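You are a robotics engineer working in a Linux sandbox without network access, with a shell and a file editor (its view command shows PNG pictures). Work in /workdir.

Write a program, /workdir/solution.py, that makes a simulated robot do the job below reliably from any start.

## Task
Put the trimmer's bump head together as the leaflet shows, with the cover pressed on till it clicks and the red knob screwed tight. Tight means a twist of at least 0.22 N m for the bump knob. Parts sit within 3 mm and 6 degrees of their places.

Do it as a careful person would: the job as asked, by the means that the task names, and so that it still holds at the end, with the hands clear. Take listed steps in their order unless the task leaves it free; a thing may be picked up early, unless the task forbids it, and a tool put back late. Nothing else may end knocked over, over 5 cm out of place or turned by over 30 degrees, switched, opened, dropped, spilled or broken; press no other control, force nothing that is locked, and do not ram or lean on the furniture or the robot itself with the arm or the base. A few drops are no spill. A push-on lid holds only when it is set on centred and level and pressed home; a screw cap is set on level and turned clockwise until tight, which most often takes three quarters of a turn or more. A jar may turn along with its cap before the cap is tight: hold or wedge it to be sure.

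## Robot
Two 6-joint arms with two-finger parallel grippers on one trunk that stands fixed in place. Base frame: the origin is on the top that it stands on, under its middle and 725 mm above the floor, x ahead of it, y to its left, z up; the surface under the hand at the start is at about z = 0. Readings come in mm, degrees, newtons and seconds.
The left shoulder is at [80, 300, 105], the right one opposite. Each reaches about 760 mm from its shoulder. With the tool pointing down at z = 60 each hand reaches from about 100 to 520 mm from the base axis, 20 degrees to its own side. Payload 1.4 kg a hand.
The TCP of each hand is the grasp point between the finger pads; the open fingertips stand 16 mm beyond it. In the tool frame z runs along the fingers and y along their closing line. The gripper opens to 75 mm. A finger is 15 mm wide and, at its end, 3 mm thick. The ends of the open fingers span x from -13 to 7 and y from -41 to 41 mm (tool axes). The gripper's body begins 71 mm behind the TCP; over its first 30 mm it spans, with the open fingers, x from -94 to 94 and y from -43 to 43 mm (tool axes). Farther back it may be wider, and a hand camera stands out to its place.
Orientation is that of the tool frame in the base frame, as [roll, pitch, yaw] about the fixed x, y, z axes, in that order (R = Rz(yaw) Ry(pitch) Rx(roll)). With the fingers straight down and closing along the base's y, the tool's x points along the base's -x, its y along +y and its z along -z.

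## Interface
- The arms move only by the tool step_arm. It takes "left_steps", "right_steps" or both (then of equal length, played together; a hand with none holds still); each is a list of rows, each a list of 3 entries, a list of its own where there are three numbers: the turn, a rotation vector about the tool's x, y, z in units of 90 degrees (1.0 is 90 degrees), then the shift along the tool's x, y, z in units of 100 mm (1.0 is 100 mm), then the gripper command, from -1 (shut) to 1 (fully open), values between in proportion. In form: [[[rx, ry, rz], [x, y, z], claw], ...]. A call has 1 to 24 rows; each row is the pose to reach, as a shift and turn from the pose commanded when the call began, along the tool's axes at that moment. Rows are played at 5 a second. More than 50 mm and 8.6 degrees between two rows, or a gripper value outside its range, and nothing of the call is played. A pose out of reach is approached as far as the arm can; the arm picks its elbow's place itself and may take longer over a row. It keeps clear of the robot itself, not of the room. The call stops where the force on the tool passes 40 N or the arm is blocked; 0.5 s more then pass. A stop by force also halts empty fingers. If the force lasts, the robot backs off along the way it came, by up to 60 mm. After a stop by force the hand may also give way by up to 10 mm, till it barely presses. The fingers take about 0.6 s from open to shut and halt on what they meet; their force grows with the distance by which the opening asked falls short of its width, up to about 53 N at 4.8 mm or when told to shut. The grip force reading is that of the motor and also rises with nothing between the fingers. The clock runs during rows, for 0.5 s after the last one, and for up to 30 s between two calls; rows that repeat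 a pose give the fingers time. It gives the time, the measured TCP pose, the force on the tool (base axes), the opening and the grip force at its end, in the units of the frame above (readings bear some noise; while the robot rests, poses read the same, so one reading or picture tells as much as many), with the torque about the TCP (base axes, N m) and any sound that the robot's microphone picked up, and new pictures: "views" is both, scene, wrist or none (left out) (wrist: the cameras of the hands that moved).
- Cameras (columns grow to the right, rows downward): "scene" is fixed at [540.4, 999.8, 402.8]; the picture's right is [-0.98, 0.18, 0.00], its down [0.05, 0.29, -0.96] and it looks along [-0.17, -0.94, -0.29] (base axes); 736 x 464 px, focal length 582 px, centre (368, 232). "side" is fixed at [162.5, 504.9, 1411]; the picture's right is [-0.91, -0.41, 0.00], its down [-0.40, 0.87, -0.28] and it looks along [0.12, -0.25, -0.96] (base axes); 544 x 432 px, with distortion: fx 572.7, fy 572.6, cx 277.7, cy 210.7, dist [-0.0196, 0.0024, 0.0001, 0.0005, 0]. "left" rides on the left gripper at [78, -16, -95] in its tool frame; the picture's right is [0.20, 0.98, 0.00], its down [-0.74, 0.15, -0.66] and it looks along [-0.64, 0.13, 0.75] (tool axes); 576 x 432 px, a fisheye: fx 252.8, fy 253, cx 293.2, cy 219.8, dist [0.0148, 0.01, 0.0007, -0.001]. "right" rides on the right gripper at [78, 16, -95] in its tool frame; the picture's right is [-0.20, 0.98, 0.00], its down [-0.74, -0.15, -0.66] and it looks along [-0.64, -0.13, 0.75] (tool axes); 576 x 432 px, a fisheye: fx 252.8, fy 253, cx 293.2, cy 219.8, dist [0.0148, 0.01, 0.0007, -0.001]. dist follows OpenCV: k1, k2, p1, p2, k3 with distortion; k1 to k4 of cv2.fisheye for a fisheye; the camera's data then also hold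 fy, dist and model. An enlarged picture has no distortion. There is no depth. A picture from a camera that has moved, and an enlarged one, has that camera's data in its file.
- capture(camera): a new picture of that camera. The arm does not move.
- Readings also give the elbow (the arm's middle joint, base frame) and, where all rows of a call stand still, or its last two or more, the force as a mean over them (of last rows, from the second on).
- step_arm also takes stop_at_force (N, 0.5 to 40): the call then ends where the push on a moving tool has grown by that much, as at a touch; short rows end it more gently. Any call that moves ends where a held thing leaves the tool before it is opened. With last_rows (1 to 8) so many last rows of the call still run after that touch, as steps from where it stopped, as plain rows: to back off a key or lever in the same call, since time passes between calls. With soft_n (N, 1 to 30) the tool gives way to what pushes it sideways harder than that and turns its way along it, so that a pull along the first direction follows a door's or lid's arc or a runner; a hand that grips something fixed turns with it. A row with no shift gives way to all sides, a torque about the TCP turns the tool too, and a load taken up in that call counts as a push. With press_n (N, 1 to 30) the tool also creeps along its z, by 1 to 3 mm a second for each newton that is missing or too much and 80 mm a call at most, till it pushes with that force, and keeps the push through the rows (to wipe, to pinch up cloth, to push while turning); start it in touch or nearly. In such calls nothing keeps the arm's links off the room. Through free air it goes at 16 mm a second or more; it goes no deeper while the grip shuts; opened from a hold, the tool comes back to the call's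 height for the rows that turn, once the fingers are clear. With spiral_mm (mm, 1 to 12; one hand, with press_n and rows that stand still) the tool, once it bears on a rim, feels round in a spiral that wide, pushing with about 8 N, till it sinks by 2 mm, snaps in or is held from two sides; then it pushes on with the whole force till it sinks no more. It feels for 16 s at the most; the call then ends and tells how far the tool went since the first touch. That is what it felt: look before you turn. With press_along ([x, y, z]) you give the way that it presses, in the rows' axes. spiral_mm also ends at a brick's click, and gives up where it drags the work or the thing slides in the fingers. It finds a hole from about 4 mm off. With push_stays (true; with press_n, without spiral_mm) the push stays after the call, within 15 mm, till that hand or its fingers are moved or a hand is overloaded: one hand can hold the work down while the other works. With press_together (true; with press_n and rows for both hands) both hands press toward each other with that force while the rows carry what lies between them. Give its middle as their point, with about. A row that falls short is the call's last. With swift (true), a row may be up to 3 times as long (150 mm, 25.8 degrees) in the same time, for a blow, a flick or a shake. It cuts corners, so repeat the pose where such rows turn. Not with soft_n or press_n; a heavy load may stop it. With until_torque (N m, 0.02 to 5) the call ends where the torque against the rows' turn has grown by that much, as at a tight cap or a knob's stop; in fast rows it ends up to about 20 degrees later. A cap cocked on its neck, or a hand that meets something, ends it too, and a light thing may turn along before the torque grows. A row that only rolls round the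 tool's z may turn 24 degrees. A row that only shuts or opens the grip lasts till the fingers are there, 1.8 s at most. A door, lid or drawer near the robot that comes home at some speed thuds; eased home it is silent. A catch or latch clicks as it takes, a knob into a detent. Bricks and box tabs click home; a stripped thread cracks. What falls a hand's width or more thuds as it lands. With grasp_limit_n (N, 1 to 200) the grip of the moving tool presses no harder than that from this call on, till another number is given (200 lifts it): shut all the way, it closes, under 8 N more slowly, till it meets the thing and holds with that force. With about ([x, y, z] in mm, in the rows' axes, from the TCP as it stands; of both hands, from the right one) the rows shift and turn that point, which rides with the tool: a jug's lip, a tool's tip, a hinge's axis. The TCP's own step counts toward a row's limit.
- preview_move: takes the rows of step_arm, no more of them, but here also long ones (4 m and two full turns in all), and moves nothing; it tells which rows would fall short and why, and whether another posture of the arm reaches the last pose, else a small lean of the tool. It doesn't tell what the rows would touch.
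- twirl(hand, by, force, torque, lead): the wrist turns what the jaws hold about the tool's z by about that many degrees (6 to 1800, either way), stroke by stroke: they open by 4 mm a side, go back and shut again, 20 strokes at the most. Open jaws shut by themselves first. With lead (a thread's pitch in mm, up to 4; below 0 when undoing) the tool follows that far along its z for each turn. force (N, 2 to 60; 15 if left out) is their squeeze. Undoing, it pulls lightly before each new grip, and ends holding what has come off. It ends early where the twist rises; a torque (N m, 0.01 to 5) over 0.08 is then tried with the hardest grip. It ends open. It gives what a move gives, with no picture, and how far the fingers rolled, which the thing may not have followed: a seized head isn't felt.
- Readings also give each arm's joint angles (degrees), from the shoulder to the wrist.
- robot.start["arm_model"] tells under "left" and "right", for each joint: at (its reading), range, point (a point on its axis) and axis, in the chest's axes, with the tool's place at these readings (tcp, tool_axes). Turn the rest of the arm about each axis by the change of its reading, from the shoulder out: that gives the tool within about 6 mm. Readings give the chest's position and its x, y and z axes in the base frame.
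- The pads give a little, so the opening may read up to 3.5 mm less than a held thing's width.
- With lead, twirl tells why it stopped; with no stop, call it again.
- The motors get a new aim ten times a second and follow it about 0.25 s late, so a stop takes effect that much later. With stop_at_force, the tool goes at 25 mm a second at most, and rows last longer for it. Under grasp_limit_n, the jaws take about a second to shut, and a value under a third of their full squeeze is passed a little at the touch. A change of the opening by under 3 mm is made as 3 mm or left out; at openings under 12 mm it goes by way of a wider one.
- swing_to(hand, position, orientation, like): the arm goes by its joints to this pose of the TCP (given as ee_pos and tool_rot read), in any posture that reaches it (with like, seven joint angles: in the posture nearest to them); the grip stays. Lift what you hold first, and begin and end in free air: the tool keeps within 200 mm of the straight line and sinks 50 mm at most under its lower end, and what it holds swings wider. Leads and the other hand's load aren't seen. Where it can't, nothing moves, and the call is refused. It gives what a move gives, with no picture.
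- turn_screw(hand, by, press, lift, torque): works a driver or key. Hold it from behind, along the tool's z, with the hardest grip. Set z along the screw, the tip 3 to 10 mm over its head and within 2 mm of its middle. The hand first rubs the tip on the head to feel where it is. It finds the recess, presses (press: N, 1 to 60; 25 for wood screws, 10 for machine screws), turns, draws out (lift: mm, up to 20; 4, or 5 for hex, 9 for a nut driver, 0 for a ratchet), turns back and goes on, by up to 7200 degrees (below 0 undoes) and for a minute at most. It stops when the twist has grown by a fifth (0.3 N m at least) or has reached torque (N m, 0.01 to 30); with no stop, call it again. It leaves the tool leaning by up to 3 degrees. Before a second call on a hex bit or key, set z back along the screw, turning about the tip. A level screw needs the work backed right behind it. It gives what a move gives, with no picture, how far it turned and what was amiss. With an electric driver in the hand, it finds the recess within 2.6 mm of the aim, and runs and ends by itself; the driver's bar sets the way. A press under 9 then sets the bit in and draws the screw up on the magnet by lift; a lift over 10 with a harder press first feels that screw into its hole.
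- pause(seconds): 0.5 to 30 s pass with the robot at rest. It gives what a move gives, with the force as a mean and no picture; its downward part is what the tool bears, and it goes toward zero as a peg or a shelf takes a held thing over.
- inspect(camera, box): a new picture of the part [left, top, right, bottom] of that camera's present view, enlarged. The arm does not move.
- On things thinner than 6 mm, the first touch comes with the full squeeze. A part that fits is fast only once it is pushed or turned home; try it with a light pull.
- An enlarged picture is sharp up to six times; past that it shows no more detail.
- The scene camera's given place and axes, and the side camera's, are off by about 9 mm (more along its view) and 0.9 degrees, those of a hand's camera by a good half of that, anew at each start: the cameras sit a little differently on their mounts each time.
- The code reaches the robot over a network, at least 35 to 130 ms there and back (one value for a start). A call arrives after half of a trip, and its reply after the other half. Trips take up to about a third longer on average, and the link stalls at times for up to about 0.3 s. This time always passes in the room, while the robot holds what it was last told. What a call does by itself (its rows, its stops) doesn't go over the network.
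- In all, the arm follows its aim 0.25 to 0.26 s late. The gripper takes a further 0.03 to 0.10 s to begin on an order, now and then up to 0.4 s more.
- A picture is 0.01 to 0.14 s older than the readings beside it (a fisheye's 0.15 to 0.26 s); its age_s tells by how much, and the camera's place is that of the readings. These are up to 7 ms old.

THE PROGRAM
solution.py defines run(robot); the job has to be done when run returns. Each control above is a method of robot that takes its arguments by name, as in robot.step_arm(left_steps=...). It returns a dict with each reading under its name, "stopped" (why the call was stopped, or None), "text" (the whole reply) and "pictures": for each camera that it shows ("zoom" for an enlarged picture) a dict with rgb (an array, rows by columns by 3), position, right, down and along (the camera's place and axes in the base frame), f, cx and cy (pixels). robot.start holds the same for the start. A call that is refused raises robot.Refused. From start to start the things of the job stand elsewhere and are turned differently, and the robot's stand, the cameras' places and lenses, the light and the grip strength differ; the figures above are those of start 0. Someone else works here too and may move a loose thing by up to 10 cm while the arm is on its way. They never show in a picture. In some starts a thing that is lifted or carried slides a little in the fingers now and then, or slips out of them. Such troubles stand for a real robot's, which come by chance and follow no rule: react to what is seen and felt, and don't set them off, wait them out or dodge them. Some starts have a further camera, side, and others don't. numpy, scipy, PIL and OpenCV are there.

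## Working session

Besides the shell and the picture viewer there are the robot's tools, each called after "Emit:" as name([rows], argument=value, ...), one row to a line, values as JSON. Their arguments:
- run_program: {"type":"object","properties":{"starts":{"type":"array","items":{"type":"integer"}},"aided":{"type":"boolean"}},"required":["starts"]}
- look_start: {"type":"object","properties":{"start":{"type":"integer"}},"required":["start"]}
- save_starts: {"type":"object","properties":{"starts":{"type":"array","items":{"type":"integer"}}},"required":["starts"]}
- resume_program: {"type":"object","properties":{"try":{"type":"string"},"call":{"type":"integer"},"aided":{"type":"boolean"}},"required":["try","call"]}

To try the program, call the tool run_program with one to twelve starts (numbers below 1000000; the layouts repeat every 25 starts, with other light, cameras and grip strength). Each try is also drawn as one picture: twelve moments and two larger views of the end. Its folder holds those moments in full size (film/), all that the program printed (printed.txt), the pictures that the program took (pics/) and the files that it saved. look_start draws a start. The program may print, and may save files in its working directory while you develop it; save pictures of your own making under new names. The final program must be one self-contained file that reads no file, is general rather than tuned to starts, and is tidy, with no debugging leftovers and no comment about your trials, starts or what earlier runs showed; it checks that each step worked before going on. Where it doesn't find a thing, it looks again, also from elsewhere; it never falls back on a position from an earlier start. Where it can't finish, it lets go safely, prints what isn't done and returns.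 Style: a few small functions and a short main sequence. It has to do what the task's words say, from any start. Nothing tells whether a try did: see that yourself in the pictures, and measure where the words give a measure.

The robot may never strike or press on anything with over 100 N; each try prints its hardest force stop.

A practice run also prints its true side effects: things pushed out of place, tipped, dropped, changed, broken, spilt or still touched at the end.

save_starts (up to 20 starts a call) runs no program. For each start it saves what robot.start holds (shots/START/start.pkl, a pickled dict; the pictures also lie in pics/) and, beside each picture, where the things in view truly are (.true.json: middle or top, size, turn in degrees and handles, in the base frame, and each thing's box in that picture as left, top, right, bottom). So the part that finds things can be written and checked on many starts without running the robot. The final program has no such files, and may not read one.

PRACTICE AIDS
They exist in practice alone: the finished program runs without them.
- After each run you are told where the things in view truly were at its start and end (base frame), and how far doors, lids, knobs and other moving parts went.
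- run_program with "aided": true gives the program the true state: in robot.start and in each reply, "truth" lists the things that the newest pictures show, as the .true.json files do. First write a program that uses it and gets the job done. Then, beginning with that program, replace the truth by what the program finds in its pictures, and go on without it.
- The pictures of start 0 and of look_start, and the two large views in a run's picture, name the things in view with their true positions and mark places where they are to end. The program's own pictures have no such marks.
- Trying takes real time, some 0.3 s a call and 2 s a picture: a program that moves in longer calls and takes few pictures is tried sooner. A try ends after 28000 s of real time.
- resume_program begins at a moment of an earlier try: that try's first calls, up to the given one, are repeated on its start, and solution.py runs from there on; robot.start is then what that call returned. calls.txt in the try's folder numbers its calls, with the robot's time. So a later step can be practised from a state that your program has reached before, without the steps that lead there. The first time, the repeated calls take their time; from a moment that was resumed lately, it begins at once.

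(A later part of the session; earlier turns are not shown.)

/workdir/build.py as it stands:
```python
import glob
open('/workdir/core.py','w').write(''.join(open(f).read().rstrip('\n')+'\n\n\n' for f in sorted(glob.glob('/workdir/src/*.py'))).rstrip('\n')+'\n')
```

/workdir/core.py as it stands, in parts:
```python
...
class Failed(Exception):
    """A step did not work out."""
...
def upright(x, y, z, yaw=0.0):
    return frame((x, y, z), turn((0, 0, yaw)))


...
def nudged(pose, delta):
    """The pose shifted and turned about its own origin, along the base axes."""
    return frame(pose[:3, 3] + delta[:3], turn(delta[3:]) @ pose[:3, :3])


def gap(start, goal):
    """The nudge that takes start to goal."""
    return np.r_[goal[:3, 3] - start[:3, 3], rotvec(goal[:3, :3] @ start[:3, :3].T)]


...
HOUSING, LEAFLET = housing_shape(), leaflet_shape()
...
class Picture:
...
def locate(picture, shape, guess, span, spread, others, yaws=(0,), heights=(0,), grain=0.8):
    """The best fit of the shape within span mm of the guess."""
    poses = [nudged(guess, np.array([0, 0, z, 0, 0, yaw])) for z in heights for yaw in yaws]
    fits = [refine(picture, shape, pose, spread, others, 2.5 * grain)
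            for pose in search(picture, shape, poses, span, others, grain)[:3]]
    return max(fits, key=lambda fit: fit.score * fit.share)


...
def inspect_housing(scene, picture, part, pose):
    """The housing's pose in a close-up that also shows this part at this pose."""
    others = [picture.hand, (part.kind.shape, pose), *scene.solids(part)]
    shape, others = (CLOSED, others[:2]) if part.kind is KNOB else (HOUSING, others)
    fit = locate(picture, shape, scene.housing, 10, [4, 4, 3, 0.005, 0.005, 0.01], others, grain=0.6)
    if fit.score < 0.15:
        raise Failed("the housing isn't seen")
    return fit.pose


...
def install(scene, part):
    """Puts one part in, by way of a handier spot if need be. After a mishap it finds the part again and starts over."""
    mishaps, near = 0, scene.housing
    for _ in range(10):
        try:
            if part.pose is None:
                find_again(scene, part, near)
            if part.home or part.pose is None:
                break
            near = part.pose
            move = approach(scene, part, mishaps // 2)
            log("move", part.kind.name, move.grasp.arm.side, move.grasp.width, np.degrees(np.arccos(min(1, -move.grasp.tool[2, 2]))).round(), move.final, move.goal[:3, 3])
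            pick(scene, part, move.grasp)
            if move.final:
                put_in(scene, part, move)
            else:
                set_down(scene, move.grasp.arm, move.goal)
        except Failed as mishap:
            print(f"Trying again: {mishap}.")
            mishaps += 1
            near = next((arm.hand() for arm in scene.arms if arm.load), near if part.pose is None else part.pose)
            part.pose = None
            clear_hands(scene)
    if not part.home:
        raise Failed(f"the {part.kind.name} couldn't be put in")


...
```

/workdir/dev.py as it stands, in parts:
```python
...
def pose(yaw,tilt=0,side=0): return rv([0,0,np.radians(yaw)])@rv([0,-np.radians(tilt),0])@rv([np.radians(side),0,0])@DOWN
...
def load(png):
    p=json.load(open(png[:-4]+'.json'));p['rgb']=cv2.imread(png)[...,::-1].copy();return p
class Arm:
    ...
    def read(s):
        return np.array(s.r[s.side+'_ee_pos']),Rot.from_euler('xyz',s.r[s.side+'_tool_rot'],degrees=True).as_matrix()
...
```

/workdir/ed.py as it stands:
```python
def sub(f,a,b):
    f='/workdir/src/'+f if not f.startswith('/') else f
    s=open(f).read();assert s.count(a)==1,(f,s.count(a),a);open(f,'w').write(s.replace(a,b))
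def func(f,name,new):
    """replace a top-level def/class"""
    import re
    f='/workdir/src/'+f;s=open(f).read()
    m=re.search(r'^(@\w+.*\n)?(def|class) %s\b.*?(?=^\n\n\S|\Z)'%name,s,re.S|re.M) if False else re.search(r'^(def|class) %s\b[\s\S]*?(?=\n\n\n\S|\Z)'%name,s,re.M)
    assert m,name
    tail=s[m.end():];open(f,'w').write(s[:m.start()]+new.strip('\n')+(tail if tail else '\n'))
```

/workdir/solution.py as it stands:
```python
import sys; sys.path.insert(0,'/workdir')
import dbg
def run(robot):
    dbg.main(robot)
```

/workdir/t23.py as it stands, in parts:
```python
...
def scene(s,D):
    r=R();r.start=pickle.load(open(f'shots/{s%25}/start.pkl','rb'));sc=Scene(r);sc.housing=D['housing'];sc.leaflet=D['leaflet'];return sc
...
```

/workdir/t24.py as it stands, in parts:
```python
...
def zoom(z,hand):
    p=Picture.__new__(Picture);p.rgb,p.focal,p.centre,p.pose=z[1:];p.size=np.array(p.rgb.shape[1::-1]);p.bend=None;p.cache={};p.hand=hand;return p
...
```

```bash
cd /workdir && cat > e1.py <<'E'
from ed import *
sub('i_fit.py','''    fit = locate(picture, shape, scene.housing, 10, [4, 4, 3, 0.005, 0.005, 0.01], others, grain=0.6)
    if fit.score < 0.15:
        raise Failed("the housing isn't seen")
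    return fit.pose
''','''    for span, heights in ((10, (0,)), (6, (-5, -2.5, 2.5, 5))):
        fit = locate(picture, shape, scene.housing, span, [4, 4, 3, 0.005, 0.005, 0.01], others, heights=heights, grain=0.6)
        if fit.score > 0.2:
            return fit.pose
    raise Failed("the housing isn't seen")
''')
sub('j_main.py','except Failed as mishap:','except (Failed, scene.robot.Refused) as mishap:')
E
python3 e1.py && python3 build.py && cat > t42.py <<'E'
import json,glob,cv2,numpy as np
from core import *
np.set_printoptions(precision=1,suppress=True)
ref={n:cv2.imread('runs/053_start129/fits/%03d.jpg'%n) for n in (41,42)};P={}
for f in sorted(glob.glob('runs/053_start129/pics/*zoom.png'))[30:60]:
    im=cv2.imread(f)
    for n,r in ref.items():
        if im.shape==r.shape:
            d=np.abs(im.astype(int)-r).mean()
            if n not in P or d<P[n][0]: P[n]=(d,f)
pics={}
for n,(d,f) in P.items():
    j=json.load(open(f[:-3]+'json'));j=j.get('camera',j) if 'position' not in j else j;j['rgb']=cv2.imread(f)[...,::-1].copy();pics[n]=Picture(j);print(n,f,round(d,1))
a=locate(pics[41],HOUSING,upright(340,56,0,np.pi/4),40,[30,30,30,.1,.1,.1],[],(-.07,0,.07),range(-30,31,10),1.5);print(a.score,a.pose[:3,3])
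prior=nudged(a.pose,np.r_[2.6,1.8,1.3,np.radians([-.4,.2,.4])])
for span,h in ((10,(0,)),(6,(-5,-2.5,2.5,5))):
    f=locate(pics[42],HOUSING,prior,span,[4,4,3,.005,.005,.01],[],heights=h,grain=.6);print(round(f.score,2),gap(prior,f.pose)[:3])
E
python3 t42.py
```

```text
41 runs/053_start129/pics/106_zoom.png 1.6
42 runs/053_start129/pics/110_zoom.png 1.3
0.5009454435064965 [331.4  48.9   7.6]
0.48 [-2.8 -2.2 -0.4]
0.48 [-2.8 -2.2 -0.4]
```

```bash
cd /workdir && cat > build.py <<'E'
import glob,re
text=''.join(open(f).read().rstrip('\n')+'\n\n\n' for f in sorted(glob.glob('/workdir/src/*.py'))).rstrip('\n')+'\n'
open('/workdir/core.py','w').write(text)
open('/workdir/final.py','w').write(re.sub(r'(?m)^ *log[.(].*\n','',text))
E
python3 build.py && python3 -m py_compile final.py && wc -l final.py && grep -n "log\b\|open(\|pickle\|truth\|dbg" final.py; python3 -m pyflakes final.py 2>&1 | head; awk '{ if (length($0)>130) c++ } END {print c" lines over 130"}' final.py; awk 'length($0)>130 {print FILENAME":"FNR": "length($0)}' final.py | tr '\n' ' '; grep -n "#" final.py | grep -v "^[0-9]*:# ---" | cut -c1-170; python3 - <<'E'
import ast,re
src=open('/workdir/final.py').read();t=ast.parse(src)
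fs=[n for n in ast.walk(t) if isinstance(n,ast.FunctionDef)]
print(len(fs),'functions; longest',sorted(((n.end_lineno-n.lineno+1,n.name) for n in fs),reverse=True)[:6])
print('unused',[n.name for n in fs if len(re.findall(r'\b'+n.name+r'\b',src))<2],[x.id for n in t.body if isinstance(n,ast.Assign) for x in ast.walk(n.targets[0]) if isinstance(x,ast.Name) and len(re.findall(r'\b'+x.id+r'\b',src))<2])
E
```

```text
1503 final.py
312:            smooth = cv2.GaussianBlur(np.log(self.rgb.astype(np.float32) + 25), (0, 0), blur)
python3.13: No module named pyflakes
7 lines over 130
final.py:182: 131 final.py:204: 133 final.py:253: 139 final.py:577: 131 final.py:1126: 133 final.py:1235: 132 final.py:1247: 131 229:FENCE = Shape([line((-400, 440, 0), (400, 440, 0), 8)], [], lambda p: 400 - p[..., 1])  # with its ledge, behind the housing
239:    symmetry: int  # how often it looks the same in a full turn
240:    grips: list  # of (the hand's heading on it, its width there, the fingertips' height, how far short of home they stop)
241:    entry: float  # the height of its foot where it begins to meet the assembly
242:    seat: float  # the height of its foot when it is set in
243:    sinks: float = 0.0  # how much deeper it is then pressed or screwed
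244:    sketch: np.ndarray = None  # a few edges that show from afar
245:    ledges: tuple = ()  # heights at which its foot can come to stand on the way down
260:    pose: np.ndarray = None  # in the base frame, while it lies somewhere known
261:    held: np.ndarray = None  # in the tool's frame, while it is in a hand
262:    width: float = 0.0  # the opening at which it is held
377:    share: float  # how much of the outline isn't hidden by other things
474:ROWS = 22  # to a call, so that it turns the hand by less than half a turn
487:        self.low[2], self.low[4], self.high[4] = np.radians([40, 35, 145])  # elbow well bent, wrist untwisted
493:        self.error = np.zeros(12)  # six joint offsets, the camera's turn about the TCP, and a shift of the whole
495:        self.load = None  # the part in the fingers
673:        self.berth = 0.0  # further room for the leaflet, whose place is only roughly known; below 0, less room for all things
674:        self.doubts = []  # places where a part seemed to be but couldn't be taken
941:    tool: np.ndarray  # the tool's pose in the part's frame
943:    rise: float  # how far the hand must rise for the fingertips to clear the part
944:    short: float  # how far above its seat the part must be let go
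956:    final: bool  # False where the part is only brought to a handier spot
1175:THREAD = 2 * np.pi * KNOB.sinks / PITCH  # how far the knob turns till it is down
1176:TIGHT = 0.55  # N m as read: the twist asked for, and the wrist's friction with room to spare
1325:        self.angle = self.turned = 0.0  # of the hand, anticlockwise; of the knob, clockwise
154 functions; longest [(25, 'survey'), (24, 'install'), (23, 'refine'), (19, 'slide_on'), (19, 'look_for_parts'), (19, '__init__')]
unused ['run'] []
```

```bash
cd /workdir && python3 - <<'E'
import glob,re,numpy as np
out=[]
for f in sorted(glob.glob('runs/0*_start*/dbg.txt')):
    if int(f[5:8])<49: continue
    L=open(f).read().split('\n');free=[];wind=[];turned=None
    for l in L:
        m=re.match(r'\[\d+\] stroke (\d+) (\w+) \[.*?\] \[(.*?)\]',l)
        if m:
            turned=int(m[1])
            if m[2]=='True': free.append(float(m[3].split(',')[2]))
        m=re.match(r'\[\d+\] wind \[(.*?)\] (\S+)',l)
        if m: wind.append((float(m[1].split(',')[2]),float(m[2])))
    if wind: out.append((turned,np.median(free),max(free),wind[-1][0],wind[-1][1],len(wind)))
o=np.array(out);np.set_printoptions(precision=2,suppress=True)
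print(len(o));print('turned deg',np.percentile(o[:,0],[0,50,100]));print('free-running torque median',np.percentile(o[:,1],[0,50,100]),'max',o[:,2].max())
print('last torque',np.percentile(o[:,3],[0,50,100]));print('last - free',np.percentile(o[:,3]-o[:,1],[0,50,100]),'wrist wind-up deg',np.percentile(o[:,4],[0,50,100]))
E
```

```text
35
turned deg [2152. 2160. 2184.]
free-running torque median [0.01 0.06 0.09] max 0.21
last torque [0.59 0.64 0.83]
last - free [0.52 0.58 0.77] wrist wind-up deg [-6.15 -5.23 -4.35]
```

```bash
cd /workdir && python3 build.py && cp final.py solution.py && wc -l solution.py && python3 -c "import ast;ast.parse(open('solution.py').read())" && sed -n 1,400p solution.py
```

```text
1503 solution.py
"""Assembles the trimmer's bump head: eyelets, spring, spool, cover and knob. Lengths in mm, angles in radians."""
from contextlib import suppress
from dataclasses import dataclass
from itertools import islice

import cv2
import numpy as np
from scipy.optimize import least_squares
from scipy.spatial.transform import Rotation


class Failed(Exception):
    """A step did not work out."""


# ------------------------------------------------------------------ poses

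def turn(vector):
    return cv2.Rodrigues(np.array(vector, float))[0]


def rotvec(matrix):
    return Rotation.from_matrix(matrix[:3, :3]).as_rotvec()


def frame(place=(0, 0, 0), axes=np.eye(3)):
    pose = np.eye(4)
    pose[:3, :3], pose[:3, 3] = axes, place
    return pose


def upright(x, y, z, yaw=0.0):
    return frame((x, y, z), turn((0, 0, yaw)))


def pointing(place, heading, tilt=0.0, roll=0.0):
    """A tool pose: fingers down, leaning by tilt toward heading, then rolled about the fingers."""
    return frame(place, turn((0, 0, heading)) @ turn((0, -tilt, 0)) @ turn((0, 0, roll)) @ np.diag([-1, 1, -1]))


def inv(pose):
    return frame(-pose[:3, :3].T @ pose[:3, 3], pose[:3, :3].T)


def carry(pose, points):
    return np.asarray(points, float) @ pose[:3, :3].T + pose[:3, 3]


def raised(pose, height):
    return frame((0, 0, height)) @ pose


def nudged(pose, delta):
    """The pose shifted and turned about its own origin, along the base axes."""
    return frame(pose[:3, 3] + delta[:3], turn(delta[3:]) @ pose[:3, :3])


def gap(start, goal):
    """The nudge that takes start to goal."""
    return np.r_[goal[:3, 3] - start[:3, 3], rotvec(goal[:3, :3] @ start[:3, :3].T)]


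def yaw_of(pose):
    return np.arctan2(-pose[0, 1], pose[1, 1])


def wrap(angle, period=2 * np.pi):
    return (angle + period / 2) % period - period / 2


# ------------------------------------------------------------------ shapes

def line(a, b, n):
    """Samples of a straight edge: rows of point and direction."""
    a, b = np.array(a, float), np.array(b, float)
    points = a + np.outer((np.arange(n) + 1) / (n + 1), b - a)
    return np.c_[points, np.tile((b - a) / np.linalg.norm(b - a), (n, 1))]


def ring(radius, z, n, x=0.0, y=0.0):
    angle = (np.arange(n) + 0.5) * 2 * np.pi / n
    c, s = np.cos(angle), np.sin(angle)
    return np.c_[x + radius * c, y + radius * s, np.full(n, z), -s, c, np.zeros(n)]


def quartered(*edges):
    """The edges and their mirror images in x and in y."""
    return np.vstack([np.vstack(edges) * (sx, sy, 1, sx, sy, 1) for sx in (1, -1) for sy in (1, -1)])


def oblong(half_x, half_y, z, n):
    return quartered(line((half_x, 0, z), (half_x, half_y, z), n), line((0, half_y, z), (half_x, half_y, z), n))


def tube(p, radius, low, high, bore=-np.inf):
    """How far the points are from an upright cylinder or tube; below 0 inside."""
    r, z = np.hypot(p[..., 0], p[..., 1]), p[..., 2]
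    return np.maximum(np.maximum(bore - r, r - radius), np.maximum(low - z, z - high))


def block(p, half_x, half_y, low, high):
    sideways = np.maximum(abs(p[..., 0]) - half_x, abs(p[..., 1]) - half_y)
    return np.maximum(sideways, np.maximum(low - p[..., 2], p[..., 2] - high))


def union(*distances):
    return np.minimum.reduce(distances)


def rod(radius, axis):
    """Samples of a round edge or flank: rows of point on its axis, direction and radius."""
    return np.c_[axis, np.full(len(axis), radius)]


def flank(radius, low, high, n):
    return rod(radius, line((0, 0, low), (0, 0, high), n))


class Shape:
    """Sharp edges, rods and a distance function, in a thing's own frame."""

    def __init__(self, edges, rods, distance):
        self.edges, self.rods = np.vstack([np.zeros((0, 6)), *edges]), np.vstack([np.zeros((0, 7)), *rods])
        self.distance = distance
        self.middle = np.vstack([self.edges[:, :3], self.rods[:, :3]]).mean(axis=0)

    def outline(self, eye):
        """The edges and the rods' silhouettes as seen from eye."""
        points, along, radius = np.hsplit(self.rods, [3, 6])
        across = np.cross(along, eye - points)
        reach = np.linalg.norm(across, axis=1, keepdims=True) + 1e-9
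        lean = np.minimum(radius / reach, 1)
        sides = [np.c_[points + radius / reach * (np.cross(across, along) * lean + sign * across * np.sqrt(1 - lean ** 2)), along]
                 for sign in (1, -1)]
        return np.vstack([self.edges, *sides])


def housing_shape():
    rim = np.vstack([ring(42.9, 82, 96), ring(38.95, 82, 96)])
    slot = [line((x, 5.77, 66), (x, 5.77, 82), 6) for x in (38.52, 42.51)]
    slot += [line((x, 5.77, 66), (x + 0.4, 0, 66), 2) for x in (38.52, 42.51)] + [line((38.52, 5.77, 82), (42.51, 5.77, 82), 3)]
    edges = [rim[abs(rim[:, 1]) > 7.5], ring(42.9, 46.2, 48), ring(2.85, 118.3, 12), oblong(5.1, 5.1, 95, 2),
             oblong(75, 65, 14.6, 8), oblong(75, 65, 2, 4),
             quartered(*slot, ring(4, 16.6, 8, 63, 53), line((5.1, 5.1, 71), (5.1, 5.1, 95), 8))]

    def distance(p):
        wall = np.maximum(tube(p, 42.8, 46.2, 82, 39.05), -block(p, 99, 5.9, 66, 999))
        return union(wall, tube(p, 42.8, 46.2, 50), block(p, 75, 65, 2, 14.6), tube(p, 25, 0, 46), tube(p, 7.5, 0, 71),
                     block(p, 5.1, 5.1, 0, 95), tube(p, 4, 0, 117.8))
    return Shape(edges, [flank(42.9, 46.2, 82, 8), flank(4.14, 98, 117, 6)], distance)


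def leaflet_shape():
    edges = [line((u, 0, 0), (u, 320, 0), 14) for u in (-210, 210)]
    edges += [line((-210, v, 0), (210, v, 0), 20) for v in (0, 147, 285, 320)]
    edges += [line((u, 7, 0), (u, 285, 0), 12) for u in (-101, 0, 101)]
    edges = np.vstack([*edges, oblong(46.5, 41, 0, 3) + (152.5, 66, 0, 0, 0, 0), ring(30, 0, 12, 152.5, 66)])
    slope = turn((np.radians(55), 0, 0))
    edges = np.c_[edges[:, :3] @ slope.T + (0, -96, 2), edges[:, 3:] @ slope.T]
    return Shape([edges], [], lambda p: np.maximum(block(p, 210, 97, 0, 265), (p - (0, -96, 2)) @ slope[:, 2] + 1))


def eyelet_shape():
    hole = ring(2.76, 0, 12)[:, [2, 0, 1, 5, 3, 4]] + (5.86, 0, 8, 0, 0, 0)
    core = quartered(*(line((0, 4.95, z), (3.05, 4.95, z), 3) for z in (0.5, 15.5)))
    flange = [line((x, 0, z), (x, 8.43, z), 5) for x in (3.44, 5.27) for z in (0.81, 15.19)]
    flange += [line((x, 8.43, 0.81), (x, 8.43, 15.19), 8) for x in (3.44, 5.27)]
    flange += [line((2.85, 8.43, z), (5.85, 8.43, z), 2) for z in (0.81, 15.19)]

    def distance(p):
        outside = abs(abs(p - (0, 0, 8)) - (4.355, 0, 0)) - (0.915, 8.43, 7.19)
        return union(np.linalg.norm(np.maximum(outside, 0), axis=-1) - 0.34, block(p, 4, 4.85, 0.6, 15.4))
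    return Shape([core, hole, hole * (-1, 1, 1, -1, 1, 1)], [rod(0.39, quartered(*flange))], distance)


def spring_shape():
    wire = [rod(1.05, ring(10.33, z, 40)) for z in (1.92, 22.08)]
    return Shape([], [*wire, flank(11.08, 2, 22, 8)], lambda p: tube(p, 10.6, 1.5, 22.5, 9.9))


def spool_shape():
    edges = [ring(31.85, 3.56, 48), ring(31.85, 22.88, 48), ring(14.86, 22.88, 16), ring(14.86, 47, 32), oblong(5.37, 5.37, 47, 3)]
    return Shape(edges, [flank(14.86, 22.88, 47, 6)], lambda p: union(tube(p, 31.4, 3.8, 22.6), tube(p, 14.6, 0, 46.7)))


def cover_shape():
    edges = [ring(49.6, 1.1, 64), ring(49.3, 7.9, 64), ring(24.65, 7.9, 20), ring(24.65, 22, 40), ring(16.1, 22, 32)]
    return Shape(edges, [flank(24.65, 7.9, 22, 3)], lambda p: union(tube(p, 49, 1.4, 7.6, 16.3), tube(p, 24.35, 1.4, 21.7, 16.3)))


def knob_shape():
    return Shape([ring(21.57, 0.5, 48), ring(21.22, 17, 48)], [flank(21.57, 0.5, 17, 8)],
                 lambda p: np.maximum(tube(p, 20.9, 0.8, 26), np.linalg.norm(p + (0, 0, 3), axis=-1) - 28.6))


def finger_shape(opening):
    """The edges of the fingers that their camera sees, and the hand as a solid."""
    edges = np.vstack([line((6.8, 3.12, 15.4), (7.0, 7.82, -11.6), 14), line((7.0, 7.82, -11.6), (7.15, 15.67, -30.6), 12),
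                       line((2.5, 0, 15), (-4.65, 0, 15), 8), line((-4.65, 0, 15), (-37.3, 0.86, -22.6), 16),
                       line((6.8, 0.3, 16.2), (6.8, 2.8, 16.2), 3)]) + (0, opening / 2, 0, 0, 0, 0)

    def distance(p):
        x, y, up = p[..., 0], abs(p[..., 1]) - opening / 2, 16 - p[..., 2]
        finger = np.maximum.reduce([-y, y - 3 - np.maximum(0.175 * up, 0.415 * up - 6.6), x - 7, -4.5 - 0.87 * up - x, -up, up - 72])
        return union(finger - 0.7, block(p + (41, 0, 0), 54, opening / 2 + 32, -89, -52))
    return Shape([edges, edges * (1, -1, 1, 1, -1, 1)], [], distance)


def hand_balls(opening):
    """Balls (x, y, z, radius) that fill the fingers and, with room to spare, the gripper."""
    balls = [(x, opening / 2 + r, 16 - up, r)
             for up, r in ((1.6, 1.6), (7, 2.2), (14, 2.8), (22, 3.5), (32, 5), (44, 8), (58, 12), (70, 17))
             for x in np.linspace(7 - r, r - 4.7 - 0.87 * up, 4)]
    balls += [(x, y, -87, 23) for x in (-78, -50, -22, 4) for y in (9, 27)]
    balls += [(-44, 0, -120, 42), (-44, 0, -160, 42)]
    return np.vstack([balls, np.array(balls) * (1, -1, 1, 1)])


def closed_shape():
    """The housing with the spool in it and the cover on."""
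    cover, lift = cover_shape(), (0, 0, 76.5)
    edges = [HOUSING.edges, cover.edges + (*lift, 0, 0, 0), ring(14.86, 101.3, 32), oblong(5.37, 5.37, 101.3, 3)]
    return Shape(edges, [HOUSING.rods], lambda p: union(HOUSING.distance(p), cover.distance(p - lift), tube(p, 14.6, 54, 101)))


HOUSING, LEAFLET = housing_shape(), leaflet_shape()
CLOSED = closed_shape()
MAST = Shape([ring(50, 0, 8)], [], lambda p: union(tube(p, 62, 0, 125), tube(p, 42, 0, 999)))
FENCE = Shape([line((-400, 440, 0), (400, 440, 0), 8)], [], lambda p: 400 - p[..., 1])  # with its ledge, behind the housing
FOOT = Shape([ring(40, 0, 8)], [], lambda p: union(block(p, 36, 102, 0, 14), tube(p, 55, 0, 145)))


@dataclass(eq=False)
class Kind:
    name: str
    shape: Shape
    radius: float
    height: float
    symmetry: int  # how often it looks the same in a full turn
    grips: list  # of (the hand's heading on it, its width there, the fingertips' height, how far short of home they stop)
    entry: float  # the height of its foot where it begins to meet the assembly
    seat: float  # the height of its foot when it is set in
    sinks: float = 0.0  # how much deeper it is then pressed or screwed
    sketch: np.ndarray = None  # a few edges that show from afar
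    ledges: tuple = ()  # heights at which its foot can come to stand on the way down


ROUND = 24
EYELET = Kind("eyelet", eyelet_shape(), 10, 16, 2, [(0, 18, 9, 9), (np.pi / 2, 12, 5, 0)], 82, 66)
SPRING = Kind("spring", spring_shape(), 11, 24, ROUND, [(0, 22, 10, 0)], 118.5, 50, ledges=(118.3, 95, 71, 50))
SPOOL = Kind("spool", spool_shape(), 31, 47, 4, [(k * np.pi / 12, 29, 31, 0) for k in range(6)], 118.5, 54.3, 0,
             np.vstack([ring(31.85, 22, 24), ring(14.86, 47, 12)]))
COVER = Kind("cover", cover_shape(), 49, 22.5, ROUND, [(0, 50, 12, 0)], 118.5, 78, 1.5, np.vstack([ring(49.3, 6, 32), ring(16.1, 22, 12)]))
KNOB = Kind("knob", knob_shape(), 21, 26, ROUND, [(0, 41, 7, 0)], 118.5, 108, 7, ring(21.4, 11, 24))


@dataclass(eq=False)
class Part:
    kind: Kind
    pose: np.ndarray = None  # in the base frame, while it lies somewhere known
    held: np.ndarray = None  # in the tool's frame, while it is in a hand
    width: float = 0.0  # the opening at which it is held
    home: bool = False

    def balls(self):
        """Balls round the held part, in the tool's frame."""
        size = min(self.kind.radius, self.kind.height / 2)
        centres = ring(self.kind.radius - size, size, 8)[:, :3]
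        return np.c_[carry(self.held, centres), np.full(8, size)]


# ------------------------------------------------------------------ fitting shapes to pictures

RAY_STEPS = np.r_[0.05, np.arange(0.6, 12, 0.8), np.arange(12, 130, 2.0)]
DIRECTIONS = np.float32([(np.cos(angle), np.sin(angle)) for angle in np.arange(12) * np.pi / 12])


class Picture:
    def __init__(self, data, pose=None):
        self.rgb, self.size = data["rgb"], np.array(data["rgb"].shape[1::-1])
        self.focal = np.array([data["f"], data.get("fy", data["f"])])
        self.centre = np.array([data["cx"], data["cy"]]) - 0.5
        self.bend = [*data["dist"][::-1], 1] if data.get("model") == "fisheye" else None
        axes = Rotation.from_matrix(np.array([data["right"], data["down"], data["along"]]).T).as_matrix()
        self.pose = frame(data["position"], axes) if pose is None else pose
        self.cache = {}

    def project(self, points):
        c = (np.asarray(points, float) - self.pose[:3, 3]) @ self.pose[:3, :3]
        r = np.hypot(c[..., 0], c[..., 1]) + 1e-9
        if self.bend:
            angle = np.arctan2(r, c[..., 2])
            bent = angle * np.polyval(self.bend, np.minimum(angle, 1.5) ** 2)
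        else:
            bent = r / np.maximum(c[..., 2], 1e-3)
        return c[..., :2] * (bent / r)[..., None] * self.focal + self.centre

    def covers(self, pixels, margin=3):
        inside = np.all((pixels >= margin) & (pixels < self.size - 1 - margin), axis=-1)
        circle = 1.1 * self.focal[0] if self.bend else np.inf
        return inside & (np.linalg.norm(pixels - self.centre, axis=-1) < circle - margin)

    def scale(self, point):
        """Pixels per mm at this point."""
        pixels = self.project(point + np.vstack([np.zeros(3), self.pose[:3, :2].T]))
        return np.sqrt(np.prod(np.linalg.norm(pixels[1:] - pixels[0], axis=1)))

    def slopes(self, blur):
        """The colour gradient, relative to the brightness nearby."""
        blur = round(max(blur, 0.7) * 4) / 4
        if blur not in self.cache:
            smooth = cv2.GaussianBlur(np.log(self.rgb.astype(np.float32) + 25), (0, 0), blur)
            self.cache[blur] = [cv2.Sobel(smooth, cv2.CV_32F, *d, scale=blur / 8) for d in ((1, 0), (0, 1))]
        return self.cache[blur]


def sample(image, pixels):
    pixels = np.asarray(pixels, np.float32)
    return cv2.remap(image, pixels[..., 0], pixels[..., 1], cv2.INTER_LINEAR, borderMode=cv2.BORDER_REPLICATE)


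def hidden(points, eye, solids, steps=RAY_STEPS):
    """Which points lie behind one of the solids, each a (shape, pose)."""
    towards = eye - points
    rays = points[:, None] + steps[:, None] * (towards / np.linalg.norm(towards, axis=1)[:, None])[:, None]
    result = np.zeros(len(points), bool)
    for shape, pose in solids:
        result |= (shape.distance(carry(inv(pose), rays)) < 0).any(axis=1)
    return result


def visible_edges(picture, shape, pose, others):
    eye = picture.pose[:3, 3]
    edges = shape.outline(carry(inv(pose), eye))
    edges = edges[picture.covers(picture.project(carry(pose, edges[:, :3])))]
    return edges[~hidden(carry(pose, edges[:, :3]), eye, others)]


def drawn(picture, edges, pose):
    """Pixels and unit normals of edge samples."""
    pixels = picture.project(carry(pose, edges[:, :3]))
    along = picture.project(carry(pose, edges[:, :3] + 0.1 * edges[:, 3:])) - pixels
    along /= np.linalg.norm(along, axis=1)[:, None] + 1e-9
    return pixels, along[:, ::-1] * (1, -1)


def direction_index(normals):
    return np.round(np.arctan2(normals[..., 1], normals[..., 0]) * 12 / np.pi).astype(int) % 12


def edge_strength(gx, gy, normals):
    """0 to 1: how clearly an edge with this normal runs through a place."""
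    across = np.linalg.norm(gx * normals[..., :1] + gy * normals[..., 1:], axis=-1)
    along = np.linalg.norm(gy * normals[..., :1] - gx * normals[..., 1:], axis=-1)
    net = np.maximum(across - 1.5 * along, 0)
    return net / (net + 0.05)


def nearest_edges(picture, pixels, normals, reach):
    """For each sample the offset along its normal to the likeliest edge, and that edge's strength."""
    steps = np.linspace(-2 * reach, 2 * reach, 2 * int(min(4 * reach, 20)) + 1)
    path = pixels[:, None] + steps[:, None] * normals[:, None]
    tangent = normals[:, None, ::-1] * (1, -1)
    gx, gy = (sum(sample(g, path + k * tangent) for k in (-1.5, 0, 1.5)) / 3 for g in picture.slopes(min(reach / 3, 2.5)))
    strength = edge_strength(gx, gy, normals[:, None])
    left, mid, right = strength[:, :-2], strength[:, 1:-1], strength[:, 2:]
    merit = mid * ((mid >= left) & (mid > right)) * np.exp(-0.5 * (steps[1:-1] / reach) ** 2)
    pick = np.arange(len(pixels)), merit.argmax(axis=1)
    fraction = 0.5 * (right - left)[pick] / np.maximum((2 * mid - left - right)[pick], 1e-9)
    offsets = steps[1:-1][pick[1]] + np.clip(fraction, -0.5, 0.5) * (steps[1] - steps[0])
    return offsets, mid[pick] * (merit[pick] > 0)


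@dataclass
class Fit:
    score: float
    share: float  # how much of the outline isn't hidden by other things
    pose: np.ndarray
    information: np.ndarray


def refine(picture, shape, pose, spread, others, reach=2.0, prior=None):
    """Pulls the shape's edges onto the picture's from up to reach mm. spread: how far the prior pose is trusted."""
    prior = pose if prior is None else prior
    stiffness = np.diag(1 / np.square(spread))
    scale = picture.scale(carry(pose, shape.middle))
    for pixel_reach in np.geomspace(max(reach * scale, 1), max(0.25 * scale, 1), 5):
        edges = visible_edges(picture, shape, pose, [(shape, pose), *others] if others is not None else [])
        if len(edges) < 15:
            return Fit(0.0, 0.0, pose, np.zeros((6, 6)))
        for _ in range(3):
            pixels, normals = drawn(picture, edges, pose)
            offsets, strength = nearest_edges(picture, pixels, normals, pixel_reach)
            rates = np.array([((picture.project(carry(nudged(pose, d), edges[:, :3])) - pixels) * normals).sum(1) * 1e3
                              for d in np.eye(6) * 1e-3]).T
            step, noise = np.zeros(6), max(pixel_reach, 0.3 * scale)
            for _ in range(4):
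                agreement = strength / (1 + ((offsets - rates @ step) / (0.7 * pixel_reach)) ** 2) ** 2
                information = rates.T @ (rates * agreement[:, None]) / noise ** 2
                pull = rates.T @ (agreement * offsets) / noise ** 2 + stiffness @ gap(pose, prior)
```

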